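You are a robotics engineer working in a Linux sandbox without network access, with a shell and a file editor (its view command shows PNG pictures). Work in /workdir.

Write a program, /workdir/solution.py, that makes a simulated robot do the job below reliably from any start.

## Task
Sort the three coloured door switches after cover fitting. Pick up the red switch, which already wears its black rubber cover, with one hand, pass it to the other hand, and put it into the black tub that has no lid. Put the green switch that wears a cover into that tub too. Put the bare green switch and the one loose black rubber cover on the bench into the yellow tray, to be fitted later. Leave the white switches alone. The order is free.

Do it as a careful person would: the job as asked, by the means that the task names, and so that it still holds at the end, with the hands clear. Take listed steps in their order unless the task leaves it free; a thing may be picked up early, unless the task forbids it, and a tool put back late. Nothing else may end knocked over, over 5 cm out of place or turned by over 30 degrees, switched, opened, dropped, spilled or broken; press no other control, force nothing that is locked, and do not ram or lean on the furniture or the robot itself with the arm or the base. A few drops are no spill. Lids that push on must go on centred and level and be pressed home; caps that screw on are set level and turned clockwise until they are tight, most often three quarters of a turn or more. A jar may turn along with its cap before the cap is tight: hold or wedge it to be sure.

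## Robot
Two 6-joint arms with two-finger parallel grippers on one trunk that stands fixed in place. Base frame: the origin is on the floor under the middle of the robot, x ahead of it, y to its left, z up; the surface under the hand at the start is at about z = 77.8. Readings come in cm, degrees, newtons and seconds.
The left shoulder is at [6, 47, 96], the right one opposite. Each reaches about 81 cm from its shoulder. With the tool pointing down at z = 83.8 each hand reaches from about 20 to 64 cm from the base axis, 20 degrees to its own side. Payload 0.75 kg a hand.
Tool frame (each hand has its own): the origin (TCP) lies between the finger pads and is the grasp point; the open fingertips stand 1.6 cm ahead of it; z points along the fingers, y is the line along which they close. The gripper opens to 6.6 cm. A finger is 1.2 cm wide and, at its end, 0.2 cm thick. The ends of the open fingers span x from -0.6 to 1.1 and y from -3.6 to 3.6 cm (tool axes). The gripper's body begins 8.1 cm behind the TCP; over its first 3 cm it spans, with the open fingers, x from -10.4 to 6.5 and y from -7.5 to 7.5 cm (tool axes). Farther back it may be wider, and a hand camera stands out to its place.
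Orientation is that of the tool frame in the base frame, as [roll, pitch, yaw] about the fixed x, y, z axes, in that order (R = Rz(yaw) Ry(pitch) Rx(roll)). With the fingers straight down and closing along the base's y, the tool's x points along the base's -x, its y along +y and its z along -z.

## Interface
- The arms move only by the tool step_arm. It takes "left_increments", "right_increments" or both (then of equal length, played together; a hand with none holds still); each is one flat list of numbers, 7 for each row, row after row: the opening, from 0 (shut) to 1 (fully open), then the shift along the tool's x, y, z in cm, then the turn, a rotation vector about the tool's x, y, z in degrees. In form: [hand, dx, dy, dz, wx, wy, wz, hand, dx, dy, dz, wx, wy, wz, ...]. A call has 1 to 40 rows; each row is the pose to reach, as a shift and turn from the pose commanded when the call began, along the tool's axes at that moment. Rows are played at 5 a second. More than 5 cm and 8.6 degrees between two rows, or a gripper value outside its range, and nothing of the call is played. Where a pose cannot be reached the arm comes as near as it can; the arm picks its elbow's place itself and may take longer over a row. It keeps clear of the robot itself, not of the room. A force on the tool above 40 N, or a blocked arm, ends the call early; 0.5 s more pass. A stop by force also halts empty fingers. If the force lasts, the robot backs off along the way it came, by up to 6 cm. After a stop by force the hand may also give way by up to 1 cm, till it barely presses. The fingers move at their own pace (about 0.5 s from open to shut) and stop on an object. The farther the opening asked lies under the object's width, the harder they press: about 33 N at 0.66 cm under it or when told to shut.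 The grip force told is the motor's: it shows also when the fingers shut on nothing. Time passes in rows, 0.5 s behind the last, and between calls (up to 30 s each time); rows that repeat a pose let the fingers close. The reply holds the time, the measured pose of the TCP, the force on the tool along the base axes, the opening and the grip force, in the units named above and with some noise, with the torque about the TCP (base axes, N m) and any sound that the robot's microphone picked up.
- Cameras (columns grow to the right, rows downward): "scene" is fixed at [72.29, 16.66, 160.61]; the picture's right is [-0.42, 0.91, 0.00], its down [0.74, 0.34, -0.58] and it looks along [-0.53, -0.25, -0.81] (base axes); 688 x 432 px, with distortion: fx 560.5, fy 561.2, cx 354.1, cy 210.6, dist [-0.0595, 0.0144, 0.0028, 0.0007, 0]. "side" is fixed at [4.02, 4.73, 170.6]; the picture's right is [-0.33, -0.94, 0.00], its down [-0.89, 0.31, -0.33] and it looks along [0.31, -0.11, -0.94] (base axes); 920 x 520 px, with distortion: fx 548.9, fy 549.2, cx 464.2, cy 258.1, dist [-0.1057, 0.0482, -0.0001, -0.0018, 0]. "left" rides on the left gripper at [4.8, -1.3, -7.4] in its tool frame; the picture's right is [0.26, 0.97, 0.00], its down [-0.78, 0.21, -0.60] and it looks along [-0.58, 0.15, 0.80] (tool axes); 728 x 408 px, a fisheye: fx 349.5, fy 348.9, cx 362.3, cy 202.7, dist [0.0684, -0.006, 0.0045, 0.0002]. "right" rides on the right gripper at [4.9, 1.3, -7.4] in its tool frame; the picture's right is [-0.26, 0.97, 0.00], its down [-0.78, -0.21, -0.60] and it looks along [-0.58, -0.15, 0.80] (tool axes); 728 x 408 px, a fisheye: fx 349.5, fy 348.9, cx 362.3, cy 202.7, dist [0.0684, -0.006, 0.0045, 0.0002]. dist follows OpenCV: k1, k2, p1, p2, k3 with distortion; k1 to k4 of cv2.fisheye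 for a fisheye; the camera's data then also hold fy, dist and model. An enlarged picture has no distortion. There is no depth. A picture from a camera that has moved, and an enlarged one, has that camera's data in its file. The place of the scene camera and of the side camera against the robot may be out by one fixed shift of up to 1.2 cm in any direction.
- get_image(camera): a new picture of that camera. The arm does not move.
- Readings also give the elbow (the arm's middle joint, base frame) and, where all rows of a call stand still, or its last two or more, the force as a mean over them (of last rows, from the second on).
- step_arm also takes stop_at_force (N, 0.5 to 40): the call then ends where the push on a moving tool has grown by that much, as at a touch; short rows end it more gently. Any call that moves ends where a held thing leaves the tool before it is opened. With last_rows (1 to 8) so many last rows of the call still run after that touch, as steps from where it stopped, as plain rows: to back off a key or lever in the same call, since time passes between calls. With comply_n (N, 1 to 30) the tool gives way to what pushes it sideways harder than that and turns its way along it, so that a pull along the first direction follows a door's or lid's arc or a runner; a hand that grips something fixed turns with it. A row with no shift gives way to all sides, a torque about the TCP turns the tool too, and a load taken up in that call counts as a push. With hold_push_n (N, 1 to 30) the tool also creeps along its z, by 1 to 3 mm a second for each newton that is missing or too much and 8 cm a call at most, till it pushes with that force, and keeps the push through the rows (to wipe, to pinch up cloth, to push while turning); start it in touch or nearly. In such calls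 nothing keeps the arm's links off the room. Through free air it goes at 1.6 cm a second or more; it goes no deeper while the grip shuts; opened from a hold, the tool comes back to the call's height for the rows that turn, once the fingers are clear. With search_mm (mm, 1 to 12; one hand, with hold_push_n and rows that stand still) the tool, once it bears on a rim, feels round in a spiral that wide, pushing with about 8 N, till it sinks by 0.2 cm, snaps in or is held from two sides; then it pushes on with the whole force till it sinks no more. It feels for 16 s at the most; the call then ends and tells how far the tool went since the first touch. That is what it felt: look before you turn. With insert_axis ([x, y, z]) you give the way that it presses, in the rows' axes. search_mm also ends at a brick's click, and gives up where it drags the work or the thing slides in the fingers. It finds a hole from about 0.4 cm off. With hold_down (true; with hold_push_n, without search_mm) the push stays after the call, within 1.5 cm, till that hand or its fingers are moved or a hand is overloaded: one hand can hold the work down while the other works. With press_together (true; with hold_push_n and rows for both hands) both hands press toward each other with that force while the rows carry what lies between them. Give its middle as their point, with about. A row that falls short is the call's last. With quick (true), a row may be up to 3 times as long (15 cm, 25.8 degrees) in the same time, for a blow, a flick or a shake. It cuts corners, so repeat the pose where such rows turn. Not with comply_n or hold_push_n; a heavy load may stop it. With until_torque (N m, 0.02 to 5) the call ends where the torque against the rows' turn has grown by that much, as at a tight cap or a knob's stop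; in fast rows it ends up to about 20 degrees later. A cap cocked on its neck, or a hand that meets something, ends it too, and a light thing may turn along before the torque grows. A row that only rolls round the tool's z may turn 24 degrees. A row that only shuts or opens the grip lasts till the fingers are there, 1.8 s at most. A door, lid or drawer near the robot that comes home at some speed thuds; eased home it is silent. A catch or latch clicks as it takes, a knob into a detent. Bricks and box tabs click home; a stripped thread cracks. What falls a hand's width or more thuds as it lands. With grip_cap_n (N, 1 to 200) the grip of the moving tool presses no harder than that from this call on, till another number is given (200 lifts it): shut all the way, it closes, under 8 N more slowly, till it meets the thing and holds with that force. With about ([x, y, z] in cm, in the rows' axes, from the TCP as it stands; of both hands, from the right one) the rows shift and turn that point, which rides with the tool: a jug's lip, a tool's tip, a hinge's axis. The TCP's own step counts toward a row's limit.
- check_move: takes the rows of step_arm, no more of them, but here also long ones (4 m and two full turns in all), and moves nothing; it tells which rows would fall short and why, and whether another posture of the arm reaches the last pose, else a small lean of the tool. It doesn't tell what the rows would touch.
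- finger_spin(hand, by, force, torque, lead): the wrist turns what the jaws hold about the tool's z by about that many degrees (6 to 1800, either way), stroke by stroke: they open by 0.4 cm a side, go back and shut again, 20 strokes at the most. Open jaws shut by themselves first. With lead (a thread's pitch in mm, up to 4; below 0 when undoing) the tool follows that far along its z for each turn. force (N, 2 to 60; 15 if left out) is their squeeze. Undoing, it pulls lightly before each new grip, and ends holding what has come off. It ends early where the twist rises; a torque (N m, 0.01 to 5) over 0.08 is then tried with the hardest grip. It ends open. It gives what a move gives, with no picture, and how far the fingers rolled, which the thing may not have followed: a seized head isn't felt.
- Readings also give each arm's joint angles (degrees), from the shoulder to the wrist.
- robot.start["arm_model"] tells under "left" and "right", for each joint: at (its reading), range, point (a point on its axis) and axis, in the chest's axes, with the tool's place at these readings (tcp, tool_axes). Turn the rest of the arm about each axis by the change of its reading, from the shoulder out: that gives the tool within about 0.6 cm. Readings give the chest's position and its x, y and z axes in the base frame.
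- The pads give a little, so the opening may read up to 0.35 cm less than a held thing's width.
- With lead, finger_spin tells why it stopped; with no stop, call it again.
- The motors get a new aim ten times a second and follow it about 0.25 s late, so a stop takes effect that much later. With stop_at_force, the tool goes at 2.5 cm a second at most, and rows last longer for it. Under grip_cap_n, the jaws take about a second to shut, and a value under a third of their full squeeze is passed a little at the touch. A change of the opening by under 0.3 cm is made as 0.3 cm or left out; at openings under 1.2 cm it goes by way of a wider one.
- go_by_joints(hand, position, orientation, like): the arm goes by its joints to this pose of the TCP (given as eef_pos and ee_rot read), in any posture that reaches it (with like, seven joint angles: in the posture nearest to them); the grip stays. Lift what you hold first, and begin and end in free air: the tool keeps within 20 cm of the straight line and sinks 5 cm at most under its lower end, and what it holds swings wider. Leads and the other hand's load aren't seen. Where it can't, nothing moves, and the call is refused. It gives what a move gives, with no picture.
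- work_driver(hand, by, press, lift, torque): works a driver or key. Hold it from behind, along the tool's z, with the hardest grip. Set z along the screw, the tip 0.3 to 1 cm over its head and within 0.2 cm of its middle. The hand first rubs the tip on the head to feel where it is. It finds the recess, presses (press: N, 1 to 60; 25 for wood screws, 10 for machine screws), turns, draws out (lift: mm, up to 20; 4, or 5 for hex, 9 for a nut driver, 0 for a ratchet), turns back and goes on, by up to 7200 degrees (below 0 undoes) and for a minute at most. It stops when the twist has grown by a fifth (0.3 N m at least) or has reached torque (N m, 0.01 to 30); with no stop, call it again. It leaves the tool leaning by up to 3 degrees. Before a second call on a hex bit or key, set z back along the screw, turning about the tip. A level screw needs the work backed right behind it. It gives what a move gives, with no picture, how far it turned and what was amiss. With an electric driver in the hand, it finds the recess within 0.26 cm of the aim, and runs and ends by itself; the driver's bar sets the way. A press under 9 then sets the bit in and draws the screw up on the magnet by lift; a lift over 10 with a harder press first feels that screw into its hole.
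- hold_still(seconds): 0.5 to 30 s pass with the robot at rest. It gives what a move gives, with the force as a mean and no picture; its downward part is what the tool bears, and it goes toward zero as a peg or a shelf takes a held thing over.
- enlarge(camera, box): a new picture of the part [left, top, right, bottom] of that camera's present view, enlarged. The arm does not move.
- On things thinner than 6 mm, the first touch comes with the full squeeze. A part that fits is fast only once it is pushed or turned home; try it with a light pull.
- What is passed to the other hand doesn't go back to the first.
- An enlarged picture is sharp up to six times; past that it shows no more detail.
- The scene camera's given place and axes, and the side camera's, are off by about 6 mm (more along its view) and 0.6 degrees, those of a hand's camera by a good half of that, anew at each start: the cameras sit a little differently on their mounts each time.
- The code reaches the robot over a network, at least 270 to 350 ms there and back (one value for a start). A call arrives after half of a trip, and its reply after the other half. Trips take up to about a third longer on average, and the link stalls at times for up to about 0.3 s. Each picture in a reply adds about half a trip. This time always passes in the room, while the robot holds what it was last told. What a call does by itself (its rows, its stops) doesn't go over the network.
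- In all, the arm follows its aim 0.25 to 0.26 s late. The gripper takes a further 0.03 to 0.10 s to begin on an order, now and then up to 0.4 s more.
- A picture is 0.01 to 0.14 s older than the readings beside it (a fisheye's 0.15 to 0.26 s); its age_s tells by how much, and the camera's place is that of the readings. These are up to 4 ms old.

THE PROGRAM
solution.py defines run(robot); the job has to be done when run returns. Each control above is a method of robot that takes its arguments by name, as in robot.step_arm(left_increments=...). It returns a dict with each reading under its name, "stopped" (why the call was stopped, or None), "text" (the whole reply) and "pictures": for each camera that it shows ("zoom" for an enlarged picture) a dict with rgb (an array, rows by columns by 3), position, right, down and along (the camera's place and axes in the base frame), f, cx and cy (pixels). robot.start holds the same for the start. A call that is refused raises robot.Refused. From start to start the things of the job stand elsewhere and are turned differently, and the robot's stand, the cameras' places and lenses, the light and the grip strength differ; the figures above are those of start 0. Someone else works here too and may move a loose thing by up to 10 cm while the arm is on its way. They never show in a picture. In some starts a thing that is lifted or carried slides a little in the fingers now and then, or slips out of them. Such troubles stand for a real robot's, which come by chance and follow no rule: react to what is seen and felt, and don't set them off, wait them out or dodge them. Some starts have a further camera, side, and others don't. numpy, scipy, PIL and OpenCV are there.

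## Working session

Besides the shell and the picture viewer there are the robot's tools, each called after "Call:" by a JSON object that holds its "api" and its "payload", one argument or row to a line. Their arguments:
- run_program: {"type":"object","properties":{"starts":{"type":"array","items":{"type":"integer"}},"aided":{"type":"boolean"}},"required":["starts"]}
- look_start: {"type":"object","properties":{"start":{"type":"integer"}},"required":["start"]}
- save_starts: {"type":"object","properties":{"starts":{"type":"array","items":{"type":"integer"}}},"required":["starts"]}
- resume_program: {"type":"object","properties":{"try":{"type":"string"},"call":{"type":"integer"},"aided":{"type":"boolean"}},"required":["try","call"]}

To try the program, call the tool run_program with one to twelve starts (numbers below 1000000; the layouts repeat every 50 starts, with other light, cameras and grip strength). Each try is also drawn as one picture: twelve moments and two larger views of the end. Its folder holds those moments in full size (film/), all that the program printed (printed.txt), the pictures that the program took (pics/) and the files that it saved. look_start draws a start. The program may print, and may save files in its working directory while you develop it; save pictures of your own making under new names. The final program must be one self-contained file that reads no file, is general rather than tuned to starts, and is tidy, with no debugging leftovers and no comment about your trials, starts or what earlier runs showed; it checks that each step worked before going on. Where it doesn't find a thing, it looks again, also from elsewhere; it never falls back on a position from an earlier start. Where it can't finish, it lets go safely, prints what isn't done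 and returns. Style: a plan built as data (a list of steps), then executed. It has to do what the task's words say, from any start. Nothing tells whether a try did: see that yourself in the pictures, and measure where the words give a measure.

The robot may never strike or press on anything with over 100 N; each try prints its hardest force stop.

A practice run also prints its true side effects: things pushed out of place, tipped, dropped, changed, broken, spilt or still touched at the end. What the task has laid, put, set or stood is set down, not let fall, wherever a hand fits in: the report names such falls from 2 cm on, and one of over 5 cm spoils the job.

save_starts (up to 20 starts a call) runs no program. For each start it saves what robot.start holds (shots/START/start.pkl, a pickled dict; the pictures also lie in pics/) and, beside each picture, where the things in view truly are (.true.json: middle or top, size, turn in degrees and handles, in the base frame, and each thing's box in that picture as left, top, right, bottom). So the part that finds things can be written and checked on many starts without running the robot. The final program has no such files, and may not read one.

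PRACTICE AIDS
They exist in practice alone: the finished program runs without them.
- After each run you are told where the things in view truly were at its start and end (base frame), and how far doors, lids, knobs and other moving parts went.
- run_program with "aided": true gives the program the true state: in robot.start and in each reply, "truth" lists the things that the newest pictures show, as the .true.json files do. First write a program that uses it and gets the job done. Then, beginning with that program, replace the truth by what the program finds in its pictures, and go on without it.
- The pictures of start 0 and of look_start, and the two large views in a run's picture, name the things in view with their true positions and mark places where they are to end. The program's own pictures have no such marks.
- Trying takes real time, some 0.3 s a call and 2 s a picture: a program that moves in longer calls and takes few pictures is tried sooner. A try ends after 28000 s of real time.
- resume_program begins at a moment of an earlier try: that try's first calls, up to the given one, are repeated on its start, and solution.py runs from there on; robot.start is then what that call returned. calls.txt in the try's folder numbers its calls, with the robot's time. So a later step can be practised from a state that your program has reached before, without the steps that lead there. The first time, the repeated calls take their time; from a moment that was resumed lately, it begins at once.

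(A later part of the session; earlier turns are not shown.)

View /workdir/view/a.png

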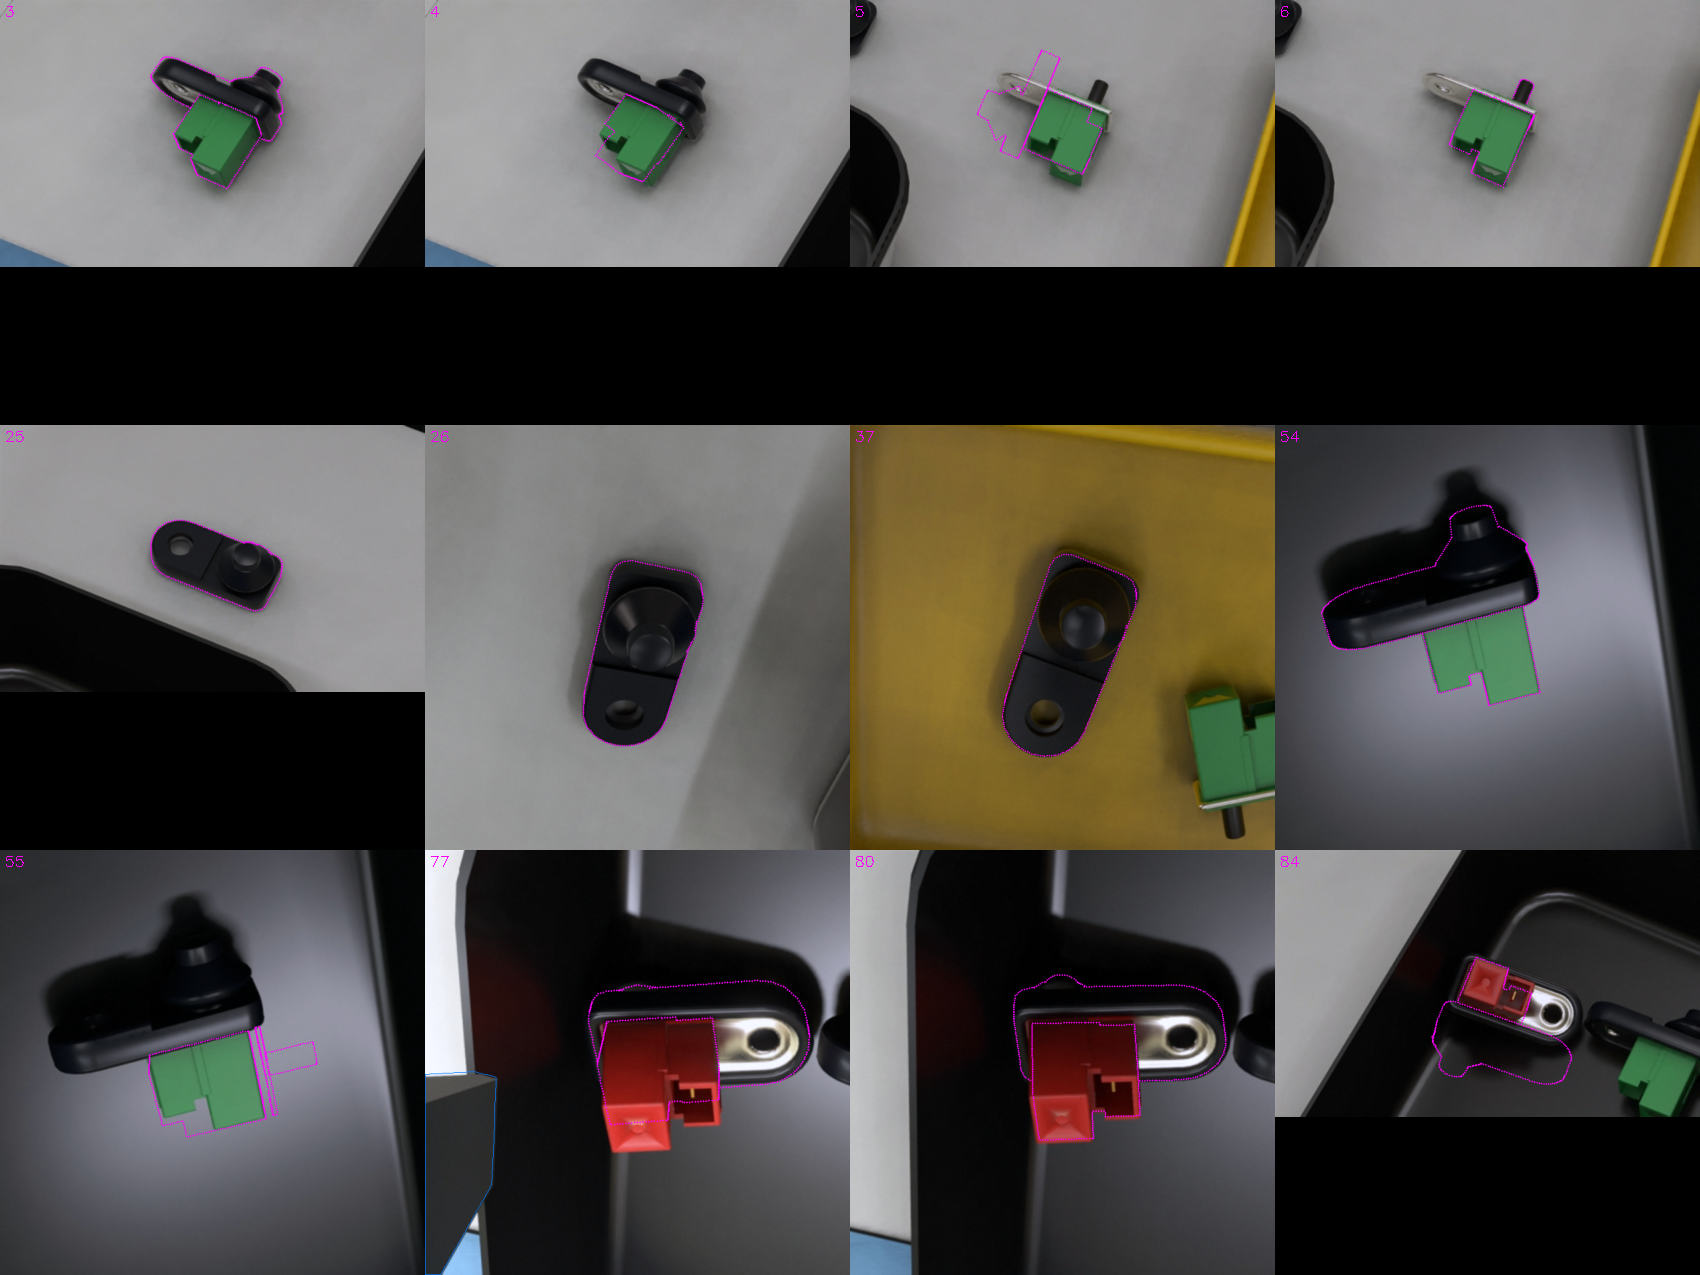

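```bash
cd /workdir && ls && wc -l src/*.py dev/* && cat src/a_geometry.py src/b_vision.py
```

```text
dev
pics
runs
shots
solution.py
src
start0
view
   248 src/a_geometry.py
   376 src/b_vision.py
   266 src/c_robot.py
   182 src/d_planning.py
   381 src/e_job.py
    78 dev/base.py
     4 dev/build.sh
   102 dev/fitdims.py
    95 dev/fitfinger.py
    13 dev/lag.py
    19 dev/lib.py
     9 dev/mont.py
    18 dev/refit.py
     8 dev/show.py
    11 dev/summ.py
    15 dev/t1.py
    24 dev/t2.py
    24 dev/t3.py
    20 dev/t4.py
    23 dev/t5.py
    10 dev/t6.py
    35 dev/t7.py
    80 dev/tail.py
  2041 total
"""Sort the three coloured door switches and the loose rubber cover.

The job is a list of steps (build_plan) that Job.execute works through. Things are found by their
colour and then measured by fitting their outline in the hand cameras, so every grasp is aimed
relative to the fingers and not by the arm's readings alone. Units are cm and degrees; a pose is a
4 x 4 matrix, in the base frame unless its name says otherwise.
"""
import copy
import functools
import itertools
from collections import Counter, defaultdict, namedtuple

import cv2
import numpy as np
from numpy.linalg import inv, norm
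from scipy.ndimage import map_coordinates
from scipy.spatial import ConvexHull, cKDTree
from scipy.spatial.transform import Rotation

BENCH_Z = 77.8
WORK_AREA = ((21.0, 60.0), (-46.0, 50.0))  # x and y limits within which things are sought
X, Y, Z = np.eye(3)
FINGERS_DOWN = np.diag([-1.0, 1.0, -1.0])


class Failed(Exception):
    """A step did not work; the message says what was seen or felt."""


# ---------------------------------------------------------------- geometry

def pose(axes=np.eye(3), origin=(0, 0, 0)):
    result = np.eye(4)
    result[:3, :3], result[:3, 3] = axes, origin
    return result


def unit(vector):
    return np.asarray(vector, float) / norm(vector)


def turn(rotation_vector):
    return Rotation.from_rotvec(rotation_vector, degrees=True).as_matrix()


def turn_between(start, end):
    """Rotation vector that takes the orientation of one pose to that of another."""
    return Rotation.from_matrix(end[:3, :3] @ start[:3, :3].T).as_rotvec(degrees=True)


def align(start, end):
    """Smallest rotation that takes one direction to another."""
    return Rotation.align_vectors([unit(end)], [unit(start)])[0].as_matrix()


def angle(first, second):
    return np.degrees(np.arccos(np.clip(unit(first) @ unit(second), -1, 1)))


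def place(where, points):
    return np.asarray(points, float) @ where[:3, :3].T + where[:3, 3]


def shifted(where, shift):
    return pose(where[:3, :3], where[:3, 3] + shift)


def backed_off(tool, distance):
    return shifted(tool, -distance * tool[:3, 2])


def ramp(values, zero, one):
    return np.clip((values - zero) / (one - zero), 0, 1)


def in_work_area(point):
    return all(low <= value <= high for value, (low, high) in zip(point, WORK_AREA))


# ---------------------------------------------------------------- shapes

def box(xs, ys, zs):
    return np.array(list(itertools.product(xs, ys, zs)), float)


def arc(centre, radius, start, end, count):
    angles = np.radians(np.linspace(start, end, count))
    return np.array(centre) + radius * np.column_stack([np.cos(angles), np.sin(angles)])


def rounded_rectangle(length, width, radius):
    x, y = length / 2 - radius, width / 2 - radius
    corners = [(x, y), (-x, y), (-x, -y), (x, -y)]
    return np.vstack([arc(c, radius, 90 * i, 90 * i + 90, 5) for i, c in enumerate(corners)])


def stack(axis, *layers):
    """Corners of a convex solid, from (flat outline, height along the axis) layers."""
    return np.vstack([np.insert(flat, axis, height, axis=1) for flat, height in layers])


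def along_loop(corners, spacing):
    """Evenly spaced points round a closed polygon."""
    loop = np.vstack([corners, corners[:1]])
    run = np.r_[0, np.cumsum(norm(np.diff(loop, axis=0), axis=1))]
    marks = np.arange(min(spacing, run[-1]) / 2, run[-1], spacing)
    return np.column_stack([np.interp(marks, run, column) for column in loop.T])


def along_edges(corners, spacing):
    """Points on the edges of a convex solid."""
    return np.vstack([corners] + [along_loop(corners[face], spacing)
                                  for face in ConvexHull(corners).simplices])


Grip = namedtuple("Grip", "name point axis width")


class Shape:
    """Convex pieces of named materials, the ways the thing can lie, and where it can be gripped.

    Switches and covers have x along the tab toward the plunger and y out along the plunger.
    """

    def __init__(self, pieces, colour, downs=(), grips=()):
        self.pieces, self.colour, self.downs, self.grips = pieces, colour, downs, grips
        self.corners = np.vstack([corners for _, corners in pieces])
        self.centre = (self.corners.min(0) + self.corners.max(0)) / 2
        self.size = norm(np.ptp(self.corners, axis=0))
        surface = np.vstack([along_edges(corners, 0.3) for _, corners in pieces])
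        self.surface = surface[np.unique(np.round(surface / 0.25), axis=0, return_index=True)[1]]

    def lying(self, down, yaw, spot):
        """Pose of the thing at rest on the bench, its middle over the spot."""
        axes = turn(Z * yaw) @ align(down, -Z)
        x, y, _ = np.asarray(spot) - axes @ self.centre
        return pose(axes, (x, y, BENCH_Z - (self.corners @ axes[2]).min()))


def plunger_ring(radius, height):
    return arc((1.4, 0), radius, 0, 337.5, 16), height


def switch_body(colour, top):
    return [(colour, box((0.83, 2.09), (-2.38, top), (-0.68, 0.68))),
            (colour, box((0.52, 0.83), (-1.49, top), (-0.67, 0.67))),
            (colour, box((-0.3, 0.52), (-1.77, top), (-0.59, 0.59)))]


def cover_pieces():
    flat = np.vstack([arc((-1.39, 0), 1.11, 90, 270, 11), arc((2.08, -0.69), 0.42, -90, 0, 4),
                      arc((2.08, 0.69), 0.42, 0, 90, 4)])
    waist = plunger_ring(0.54, 1.53)
    return [("black", stack(1, (flat, 0), (flat, 0.69))),
            ("black", stack(1, plunger_ring(0.69, 0.69), plunger_ring(1.1, 0.98), waist)),
            ("black", stack(1, waist, plunger_ring(0.48, 1.97)))]


BODY_GRIPS = (Grip("body", (0.9, -1.15, 0), X, 2.4), Grip("body", (1.35, -1.35, 0), Z, 1.35))
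TAB_GRIPS = (Grip("tab", (-1.55, 0.35, 0), Y, 0.7), Grip("tab", (-1.3, 0.35, 0), Z, 2.2))
SWITCH_DOWNS = (Z, -Z, (-0.53, -0.85, 0), (-0.35, 0.94, 0), (1, -0.12, 0))


def metal_plate(back, front):
    outline = np.vstack([arc((-1.4, 0), 0.85, 90, 270, 9), [(2.25, -0.85), (2.25, 0.85)]])
    return "metal", stack(1, (outline, back), (outline, front))


def covered_switch(colour):
    pieces = switch_body(colour, -0.02) + [metal_plate(-0.015, -0.005)] + cover_pieces()
    return Shape(pieces, colour, SWITCH_DOWNS, BODY_GRIPS + TAB_GRIPS)


def bare_switch(colour):
    pieces = switch_body(colour, 0.13) + [
        metal_plate(0.13, 0.3),
        (colour, box((0.03, 2.12), (0.3, 0.41), (-0.71, 0.71))),
        ("black", stack(1, plunger_ring(0.27, 0.41), plunger_ring(0.27, 1.57)))]
    return Shape(pieces, colour, SWITCH_DOWNS, BODY_GRIPS)


def loose_cover():
    grips = (Grip("middle", (0, 0.35, 0), Z, 2.2), Grip("tab", (-1.0, 0.35, 0), Y, 0.7),
             Grip("ends", (0, 0.35, 0), X, 5.0))
    return Shape(cover_pieces(), "black", (-Y, (-0.35, 0.94, 0), Z, -Z), grips)


class Container(Shape):
    """An open box with rounded corners; its origin is the middle of its underside."""

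    def __init__(self, colour, length, width, height, radius, taper, floor):
        self.half, self.height, self.floor = np.array([length, width]) / 2, height, floor
        self.rim = rounded_rectangle(length, width, radius)
        self.base = rounded_rectangle(length - 2 * taper, width - 2 * taper, radius)
        super().__init__([(colour, stack(2, (self.base, 0), (self.rim, height)))], colour)
        self.surface = stack(2, *[(along_loop(self.base + (self.rim - self.base) * share, 0.6),
                                   share * height) for share in np.linspace(0, 1, 7)])

    def depth_inside(self, where, points):
        """How far points lie inside the rim, seen from above; negative outside."""
        return (self.half - np.abs(place(inv(where), points)[..., :2])).min(-1)


PARTS = {"red switch": covered_switch("red"), "covered green switch": covered_switch("green"),
         "bare green switch": bare_switch("green"), "loose cover": loose_cover()}
CONTAINERS = {"tub": Container("black", 18.9, 14.5, 6.4, 3.0, 0.6, 0.3),
              "tray": Container("yellow", 17.0, 12.0, 4.5, 1.5, 0.3, 0.4)}
SHAPES = {**PARTS, **CONTAINERS}

FULL_OPENING = 6.6
FINGERTIP = np.array([0.42, 0.0, 1.55])  # middle of the fingers' ends, in the tool frame
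BLADE = np.array([(-0.07, 0, 1.49), (0.9, 0.02, 1.53), (-0.07, 0.19, 1.49), (0.9, 0.19, 1.53),
                  (-3.16, 0.85, -7), (1.9, 0.5, -3.3), (1.85, 2.31, -3.3), (0, 2.8, -7)])
SHOULDER = stack(1, *[(np.vstack([arc((1.4, -4.7), 1.2, -60, 120, 7), [(1.6, -8), (-3, -8)]]), y)
                      for y in (0.85, 2.85)])
PALM = box((-10.4, 6.5), (-7.5, 7.5), (-20, -8.1))
JAW_ROOM = 1.9  # how much wider than a part the fingers come round it
RELEASE_ROOM = 1.3  # and how much wider they leave it


def both_fingers(corners, opening):
    return [(corners + Y * opening / 2) * (1, side, 1) for side in (-1, 1)]


def finger_pieces(opening):
    return both_fingers(BLADE, opening) + both_fingers(SHOULDER, opening)


class Gripper:
    """The space that a hand takes up at one opening, in its tool frame."""

    def __init__(self, opening):
        self.pieces = finger_pieces(opening) + [PALM]
        self.corners = np.vstack(self.pieces)
        self.faces = [np.unique(ConvexHull(p).equations.round(4), axis=0) for p in self.pieces]

    @staticmethod
    @functools.lru_cache(maxsize=None)
    def at(opening):
        return Gripper(opening)

    def gap(self, tool, points):
        """Distance from the hand to the nearest of the points (never more than the true one)."""
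        local = place(inv(tool), points)
        return min((local @ f[:, :3].T + f[:, 3]).max(1).min(initial=99) for f in self.faces)

    def surface(self):
        return np.vstack([along_edges(piece, 0.8) for piece in self.pieces])


# ---------------------------------------------------------------- pictures

def camera_pose(picture):
    axes = np.column_stack([picture["right"], picture["down"], picture["along"]])
    return pose(Rotation.from_matrix(axes).as_matrix(), picture["position"])


def white_balance(picture):
    """Channel gains that make the bright, nearly grey surfaces of a picture grey."""
    pixels = picture["rgb"].reshape(-1, 3).astype(float)
    top = pixels.max(1)
    grey = pixels[(np.ptp(pixels, axis=1) < 0.22 * top) & (top > np.median(top)) & (top < 250)]
    white = np.median(grey, axis=0) if len(grey) > 500 else np.ones(3)
    return white.mean() / white


class View:
    """A picture with its camera; `hidden` marks the pixels that the robot itself covers."""

    def __init__(self, picture, gains):
        self.pose = camera_pose(picture)
        self.focal = np.array([picture["f"], picture.get("fy", picture["f"])], float)
        self.middle = np.array([picture["cx"], picture["cy"]], float)
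        self.fisheye = picture.get("model") == "fisheye"
        self.dist = np.array(picture.get("dist", np.zeros(5)), float)
        self.rgb = cv2.GaussianBlur((picture["rgb"] * gains).astype(np.float32), (0, 0), 0.8)
        self.level = max(np.percentile(self.rgb.max(2), 85), 60)
        self.hidden = np.zeros(self.rgb.shape[:2], np.uint8)
        self.maps = {}

    def shrunk(self, factor):
        small = copy.copy(self)
        small.rgb = cv2.resize(self.rgb, None, fx=factor, fy=factor, interpolation=cv2.INTER_AREA)
        small.hidden = cv2.resize(self.hidden, small.rgb.shape[1::-1],
                                  interpolation=cv2.INTER_NEAREST)
        small.focal, small.middle = self.focal * factor, (self.middle + 0.5) * factor - 0.5
        small.maps = {}
        return small

    def local(self, points):
        return (np.asarray(points, float) - self.pose[:3, 3]) @ self.pose[:3, :3]

    def project(self, points):
        x, y, z = np.moveaxis(self.local(points), -1, 0)
        k = self.dist
        if self.fisheye:
            radius = np.hypot(x, y) + 1e-9
            off = np.arctan2(radius, z)
            gain = off * np.polyval([k[3], k[2], k[1], k[0], 1], np.minimum(off, 1.5) ** 2) / radius
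            x, y = x * gain, y * gain
        else:
            x, y = x / np.maximum(z, 0.3), y / np.maximum(z, 0.3)
            square = np.minimum(x * x + y * y, 1.5)
            gain = np.polyval([k[4], k[1], k[0], 1], square)
            x, y = (x * gain + 2 * k[2] * x * y + k[3] * (square + 2 * x * x),
                    y * gain + 2 * k[3] * x * y + k[2] * (square + 2 * y * y))
        return np.stack([x, y], -1) * self.focal + self.middle

    def ray(self, pixel):
        undistort = cv2.fisheye.undistortPoints if self.fisheye else cv2.undistortPoints
        flat = undistort(((pixel - self.middle) / self.focal).reshape(1, 1, 2), np.eye(3), self.dist)
        return self.pose[:3, :3] @ unit(np.r_[flat.ravel(), 1])

    def at_height(self, pixel, height):
        ray, eye = self.ray(pixel), self.pose[:3, 3]
        return eye + ray * (height - eye[2]) / min(ray[2], -1e-3)

    def scale(self, point):
        """Pixels per cm at a point."""
        local = self.local(point)
        return self.focal[0] / (norm(local) if self.fisheye else max(local[2], 1))

    def sample(self, image, pixels, outside=0):
        return map_coordinates(image, [pixels[..., 1], pixels[..., 0]], cval=outside,
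                               order=0 if image.dtype == np.uint8 else 1)

    def hide(self, solids):
        for points in solids:
            points = points[self.local(points)[:, 2] > 0.3]
            if len(points) > 2:
                hull = cv2.convexHull(np.round(self.project(points)).astype(np.int32))
                cv2.fillConvexPoly(self.hidden, hull, 1)
        self.hidden = cv2.dilate(self.hidden, np.ones((7, 7), np.uint8))

    def contrast(self, material):
        """A picture that steps up where the material begins."""
        if material not in self.maps:
            r, g, b = np.moveaxis(self.rgb / self.level, -1, 0)
            self.maps[material] = {
                "red": lambda: r - np.maximum(g, b), "green": lambda: g - np.maximum(r, b),
                "yellow": lambda: np.minimum(r, g) - b,
                "black": lambda: -np.maximum(np.maximum(r, g), b)}[material]()
        return self.maps[material]

    def likeness(self, material):
        """How much each pixel looks like the material, from 0 to 1."""
        key = material, "likeness"
        if key not in self.maps:
            bright = -self.contrast("black")
            purity = self.contrast(material) / (bright + 0.08)
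            if material == "black":
                tint = np.ptp(self.rgb, axis=2) / self.level
                self.maps[key] = ramp(bright, 0.65, 0.4) * ramp(tint, 0.2, 0.1)
            elif material == "red":
                self.maps[key] = ramp(purity, 0.15, 0.3) * (1 - self.likeness("yellow"))
            else:
                self.maps[key] = ramp(purity, 0.1, 0.25)
        return self.maps[key]

    def votes(self, material):
        """+1 where the material is seen, -1 where something else is, 0 where nothing can be."""
        likeness = self.likeness(material)
        seen = (self.hidden == 0) | ((likeness > 0.5) & (material != "black"))
        return ((2 * likeness - 1) * seen).astype(np.float32)


# ---------------------------------------------------------------- fitting outlines

LABELS = {"black": 1, "metal": 2, "red": 3, "green": 3, "yellow": 3}
BLACK, METAL, COLOURED = 1, 2, 3
Border = namedtuple("Border", "points pixels normals cues")
Fit = namedtuple("Fit", "pose score seen")


def draw(pieces, where, view):
    """Paint the pieces' labels as the view would show them; also give each piece's outline."""
    labels = np.zeros_like(view.hidden)
    eye = place(inv(where), view.pose[:3, 3])[1]
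    spacing = 4 / view.scale(where[:3, 3])
    loops = []
    for material, corners in sorted(pieces, key=lambda p: -np.abs(p[1][:, 1] - eye).min()):
        local = view.local(place(where, corners))
        flat = (local[:, :2] / np.maximum(local[:, 2:], 0.3)).astype(np.float32)
        hull = corners[cv2.convexHull(flat, returnPoints=False)[:, 0]]
        loop = along_loop(hull, spacing)
        polygon = view.project(place(where, loop if view.fisheye and len(loop) > 40 else hull))
        cv2.fillPoly(labels, [np.round(polygon * 16).astype(np.int32)], LABELS[material], shift=4)
        loops.append((LABELS[material], loop))
    return labels, loops


def border(shape, where, view):
    """Points where an edge should show. Cues: 0 colour ends, 1 colour begins, 2 black ends."""
    labels, loops = draw(shape.pieces, where, view)
    found = []
    for label, points in loops:
        pixels = view.project(place(where, points))
        step = np.roll(pixels, -1, 0) - np.roll(pixels, 1, 0)
        normals = step[:, ::-1] * (1, -1) / (norm(step, axis=1, keepdims=True) + 1e-9)
        inner = view.sample(labels, pixels - 2 * normals)
        outer = view.sample(labels, pixels + 2.5 * normals, outside=label)
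        cues = np.where(label == COLOURED, 0, np.where(outer == COLOURED, 1, 2))
        keep = (inner == label) & (outer != label) & ((cues < 2) | (inner + outer == BLACK))
        found.append([a[keep] for a in (points, pixels, normals, cues)])
    return Border(*map(np.concatenate, zip(*found))), labels


def find_edges(edge, colour, view, reach):
    """Offset along the normal to the best edge within reach (pixels), and that edge's strength."""
    offsets = np.arange(-np.ceil(reach) - 2, np.ceil(reach) + 3)
    lines = edge.pixels[:, None] + edge.normals[:, None] * offsets[:, None]
    profile = view.sample(view.contrast(colour), lines, np.nan)
    profile[edge.cues == 1] *= -1
    profile[edge.cues == 2] = view.sample(view.contrast("black"), lines[edge.cues == 2], np.nan)
    profile[view.sample(view.hidden, lines) > 0] = np.nan
    drop, offsets = np.nan_to_num(profile[:, :-2] - profile[:, 2:]), offsets[1:-1]
    best = 1 + np.argmax((drop * np.exp(-0.7 * (offsets / reach) ** 2))[:, 1:-1], axis=1)
    before, peak, after = (drop[np.arange(len(best)), best + i] for i in (-1, 0, 1))
    fine = np.clip(0.5 * (before - after) / np.minimum(before - 2 * peak + after, -1e-6), -1, 1)
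    in_sight = view.sample(view.hidden, edge.pixels, outside=1) == 0
    return offsets[best] + fine, ramp(peak, 0.02, 0.12) * in_sight


def nudged(where, pivot, step):
    """The pose turned by step[:3] about one of its own points and shifted by step[3:]."""
    point = place(where, pivot)
    return pose(turn(step[:3]), point + step[3:]) @ shifted(where, -point)


def edge_equations(edge, colour, where, pivot, view, reach):
    """Weighted linear equations for the nudge that lays a border on the picture's edges."""
    offsets, strength = find_edges(edge, colour, view, reach)
    moved = [view.project(place(nudged(where, pivot, step), edge.points)) for step in np.eye(6) / 100]
    slopes = np.stack([((m - edge.pixels) * edge.normals).sum(1) * 100 for m in moved], axis=1)
    weights = strength / np.sqrt(1 + (3 * offsets / reach) ** 2) / max(reach / 3, 1)
    return slopes * weights[:, None], offsets * weights


def solve_nudge(equations, where, expected, pivot, doubt):
    """Least squares over the edges and over the expected pose, whose spread is `doubt`."""
    pull = np.r_[turn_between(where, expected), place(expected, pivot) - place(where, pivot)]
    rows = np.vstack([slopes for slopes, _ in equations] + [np.diag(3 / np.array(doubt))])
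    wants = np.concatenate([offsets for _, offsets in equations] + [3 * pull / doubt])
    return nudged(where, pivot, np.linalg.lstsq(rows, wants, rcond=None)[0])


def refine(shape, expected, view, doubt, reach=0.35):
    where, scale = expected, view.scale(place(expected, shape.centre))
    for share in (1, 1, 0.8, 0.6, 0.5, 0.4, 0.3, 0.25, 0.2, 0.2):
        edge, _ = border(shape, where, view)
        if len(edge.points) < 12:
            break
        equations = edge_equations(edge, shape.colour, where, shape.centre, view,
                                   max(reach * share * scale, 2.5))
        where = solve_nudge([equations], where, expected, shape.centre, doubt)
    return rate(shape, where, view)


def rate(shape, where, view):
    """Score from 0 to 1 for how well the picture bears a pose out, and the share that is seen."""
    edge, labels = border(shape, where, view)
    scale = view.scale(place(where, shape.centre))
    slack = max(0.01 * shape.size * scale, 1.5)
    beyond = edge.pixels + edge.normals * 2 * slack
    black = view.likeness("black")
    on_black = np.minimum(*(view.sample(black, p) for p in (beyond, 2 * edge.pixels - beyond))) > 0.8
    offsets, strength = find_edges(edge, shape.colour, view, 2.5 * slack)
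    sharp = (np.abs(offsets) < slack) & (strength > 0.3)
    in_sight = np.maximum(*(view.sample(view.hidden, p, 1) for p in (edge.pixels, beyond))) == 0
    telling = in_sight & (sharp | ~(on_black & (edge.cues == 2)))
    if telling.sum() < 12:
        return Fit(where, 0.0, 0.0)
    score, visible = sharp[telling].mean(), view.hidden == 0
    if shape.colour != "black":
        near = cv2.dilate(labels, np.ones((int(scale * 1.5) + 1,) * 2, np.uint8)) > 0
        drawn, shown = labels[near & visible] == COLOURED, view.likeness(shape.colour)[near & visible]
        score *= np.minimum(drawn, shown).sum() / max(np.maximum(drawn, shown).sum(), 1)
    if not isinstance(shape, Container):
        wrong = (1 - black)[(labels == BLACK) & visible].sum() + black[(labels == METAL) & visible].sum()
        score *= 1 - wrong / max(((labels > 0) & visible).sum(), 1)
    length = sum(len(loop) for _, loop in draw(shape.pieces, where, view)[1])
    return Fit(where, score, telling.sum() / (length if len(shape.pieces) == 1 else len(telling)))


def slide_to_match(shape, where, view, reach):
    """Shift a pose across the line of sight to where its painted areas agree best."""
    centre = place(where, shape.centre)
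    scale, pixel = view.scale(centre), view.project(centre)
    labels, _ = draw(shape.pieces, where, view)
    size, play = 2 * int(0.7 * shape.size * scale) + 1, int(reach * scale)
    x, y = np.round(pixel).astype(int)

    def window(image, side):
        shift = np.float32([[1, 0, side // 2 - x], [0, 1, side // 2 - y]])
        return cv2.warpAffine(image, shift, (side, side), flags=cv2.INTER_NEAREST)

    labels = window(labels, size)
    halo = cv2.dilate(labels, np.ones((7, 7), np.uint8)) > 0
    stencils = {"black": (labels == BLACK) - 0.7 * (halo & (labels == 0))}
    if shape.colour != "black":
        stencils[shape.colour] = 2.0 * (labels == COLOURED) - (halo & (labels != COLOURED))
    agreement = 0
    for material, stencil in stencils.items():
        likeness = window(view.votes(material), size + 2 * play)
        inside, outside = np.maximum(stencil, 0), np.minimum(stencil, 0)
        agreement += cv2.matchTemplate(likeness, inside.astype(np.float32), cv2.TM_CCORR)
        agreement += cv2.matchTemplate(np.maximum(likeness, 0), outside.astype(np.float32), cv2.TM_CCORR)
    _, best, _, corner = cv2.minMaxLoc(agreement)
    eye = view.pose[:3, 3]
    moved = eye + view.ray(pixel + corner - play) * norm(centre - eye)
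    return best, shifted(where, moved - centre)


def coarse(view, point):
    return view.shrunk(min(1.0, 13 / view.scale(point)))


def merit(fit):
    """Ranks fits to one picture: an outline that hides in black areas counts for less."""
    return fit.score * (0.3 + 0.7 * fit.seen)


def grounded(shape, fit, view):
    """Slide a fit along the line of sight onto the bench; a long way there speaks against it."""
    sight = place(fit.pose, shape.centre) - view.pose[:3, 3]
    share = (BENCH_Z - place(fit.pose, shape.corners)[:, 2].min()) / sight[2]
    return Fit(shifted(fit.pose, share * sight), fit.score * np.exp(-(share / 0.15) ** 2), fit.seen)


def measure_lying(shape, spot, view):
    """Best fit of a part that lies near a spot, whichever way it is turned."""
    small, doubt = coarse(view, spot), (4, 4, 10, 2, 2, 1)
    fits = []
    for down in shape.downs:
        guesses = [slide_to_match(shape, shape.lying(down, yaw, spot), small, 2.0)
                   for yaw in range(0, 360, 15)]
        guesses = [guess for _, guess in sorted(guesses, key=lambda g: -g[0])]
        runner_up = next(g for g in guesses if norm(turn_between(g, guesses[0])) > 50)
        fits += [refine(shape, guess, view, doubt) for guess in (guesses[0], runner_up)]
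    fits.sort(key=lambda fit: -merit(grounded(shape, fit, view)))
    fits += [refine(shape, fit.pose, view, doubt) for fit in fits[:2]]
    return max((grounded(shape, fit, view) for fit in fits), key=merit)


def measure_again(shape, expected, view, reach=1.5):
    """Fit a part whose pose is roughly known."""
    _, guess = slide_to_match(shape, expected, coarse(view, expected[:3, 3]), reach)
    return max((refine(shape, start, view, (4, 4, 4, 0.7, 0.7, 0.7)) for start in (expected, guess)),
               key=merit)


def sits_on_switch(cover, view):
    """Whether a switch's body, of any colour, shows behind a cover that does not lie flat."""
    if angle(cover[:3, 1], Z) < 15:
        return False
    labels, _ = draw(PARTS["red switch"].pieces, cover, view)
    width = int(2 * view.scale(cover[:3, 3])) + 1
    body, ring = labels == COLOURED, (cv2.dilate(labels, np.ones((width, width))) > 0) & (labels == 0)
    if not body.any():
        return True
    return norm(np.median(view.rgb[body], axis=0) - np.median(view.rgb[ring], axis=0)) > 0.2 * view.level


def spots_of(colour, view):
    """Places on the bench where a patch of a part's size shows, the most promising first."""
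    likeness = view.likeness(colour) * (view.hidden == 0 if colour == "black" else 1)
    _, patches, stats, middles = cv2.connectedComponentsWithStats((likeness > 0.5).astype(np.uint8))
    clutter = np.maximum(likeness, 5 * np.maximum(view.likeness("red"), view.likeness("green")))
    least, most, longest = (3.5, 17, 7.5) if colour == "black" else (1.0, 13, 6.5)
    found = []
    for i in np.flatnonzero(stats[1:, 4] > 12) + 1:
        spot = view.at_height(middles[i], BENCH_Z + 1)
        scale = view.scale(spot)
        area, extent = stats[i, 4] / scale ** 2, stats[i, 2:4].max() / scale
        if in_work_area(spot) and least < area < most and extent < longest:
            distance = cv2.distanceTransform((patches != i).astype(np.uint8), cv2.DIST_L2, 3) / scale
            doubt = (clutter[(distance > 0) & (distance < 1.5)].sum() if colour == "black"
                     else -view.contrast(colour)[patches == i].sum())
            found.append((doubt / scale ** 2, spot))
    return [spot for _, spot in sorted(found, key=lambda pair: pair[0])]


def measure_container(shape, view):
    """Search the whole work area for a container, then fit its outline."""
    (x0, x1), (y0, y1) = WORK_AREA
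    cell, margin = 0.5, 14
    xs, ys = np.arange(x0 - margin, x1 + margin, cell), np.arange(y0 - margin, y1 + margin, cell)
    grid = np.stack(np.meshgrid(xs, ys, [BENCH_Z], indexing="ij"), -1)[:, :, 0]
    votes = view.votes(shape.colour)
    low, high = (view.sample(votes, view.project(grid + Z * z)) for z in (0, shape.height))
    offsets = np.mgrid[-margin:margin + cell:cell, -margin:margin + cell:cell].transpose(1, 2, 0)
    allowed = (grid[..., 0] > x0 + 6) & (grid[..., 0] < x1) & (grid[..., 1] > y0) & (grid[..., 1] < y1)
    guesses = []
    for yaw in range(0, 180, 10):
        depth = (shape.half - np.abs(offsets @ turn(Z * yaw)[:2, :2])).min(-1)
        lip, base, ring = ((depth > a) & (depth < b) for a, b in ((0.2, 2), (0.8, 3), (-2.5, -0.5)))
        agreement = (cv2.filter2D(high, -1, lip / lip.sum() - ring / ring.sum())
                     + cv2.filter2D(low, -1, base / base.sum())) * allowed
        best = np.unravel_index(agreement.argmax(), agreement.shape)
        guesses.append((agreement[best], pose(turn(Z * yaw), grid[best])))
    guesses.sort(key=lambda g: -g[0])
    fits = [refine(shape, guess, view, (1, 1, 20, 5, 5, 0.3), reach=2.0) for _, guess in guesses[:3]]
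    return max(fits, key=merit)


def calibrate_on_fingers(sights):
    """Where the fingers really are for a hand camera, from (view in the tool frame, opening) pairs.

    Gives that pose and the share of the fingers' edges which bear it out.
    """
    where, eye = np.eye(4), sights[0][0].pose[:3, 3]
    for reach in (50, 40, 30, 25, 20, 15, 12, 10, 8, 6, 4, 4):
        equations, sharp = [], []
        for view, opening in sights:
            blades = Shape([("black", blade) for blade in both_fingers(BLADE, opening)], "black")
            edge, _ = border(blades, where, view)
            x, _, z = edge.points.T
            modelled = (z > -2.2) | ((z > -5.5) & (x < 0.3 * z))
            edge = Border(*(a[modelled] for a in edge))
            equations.append(edge_equations(edge, "black", where, eye, view, reach))
            offsets, strength = find_edges(edge, "black", view, reach)
            sharp.append((np.abs(offsets) < 1.5) & (strength > 0.3))
        where = solve_nudge(equations, where, np.eye(4), eye, (0.5, 0.5, 0.5, 1, 1, 1))
    return where, np.concatenate(sharp).mean()
```

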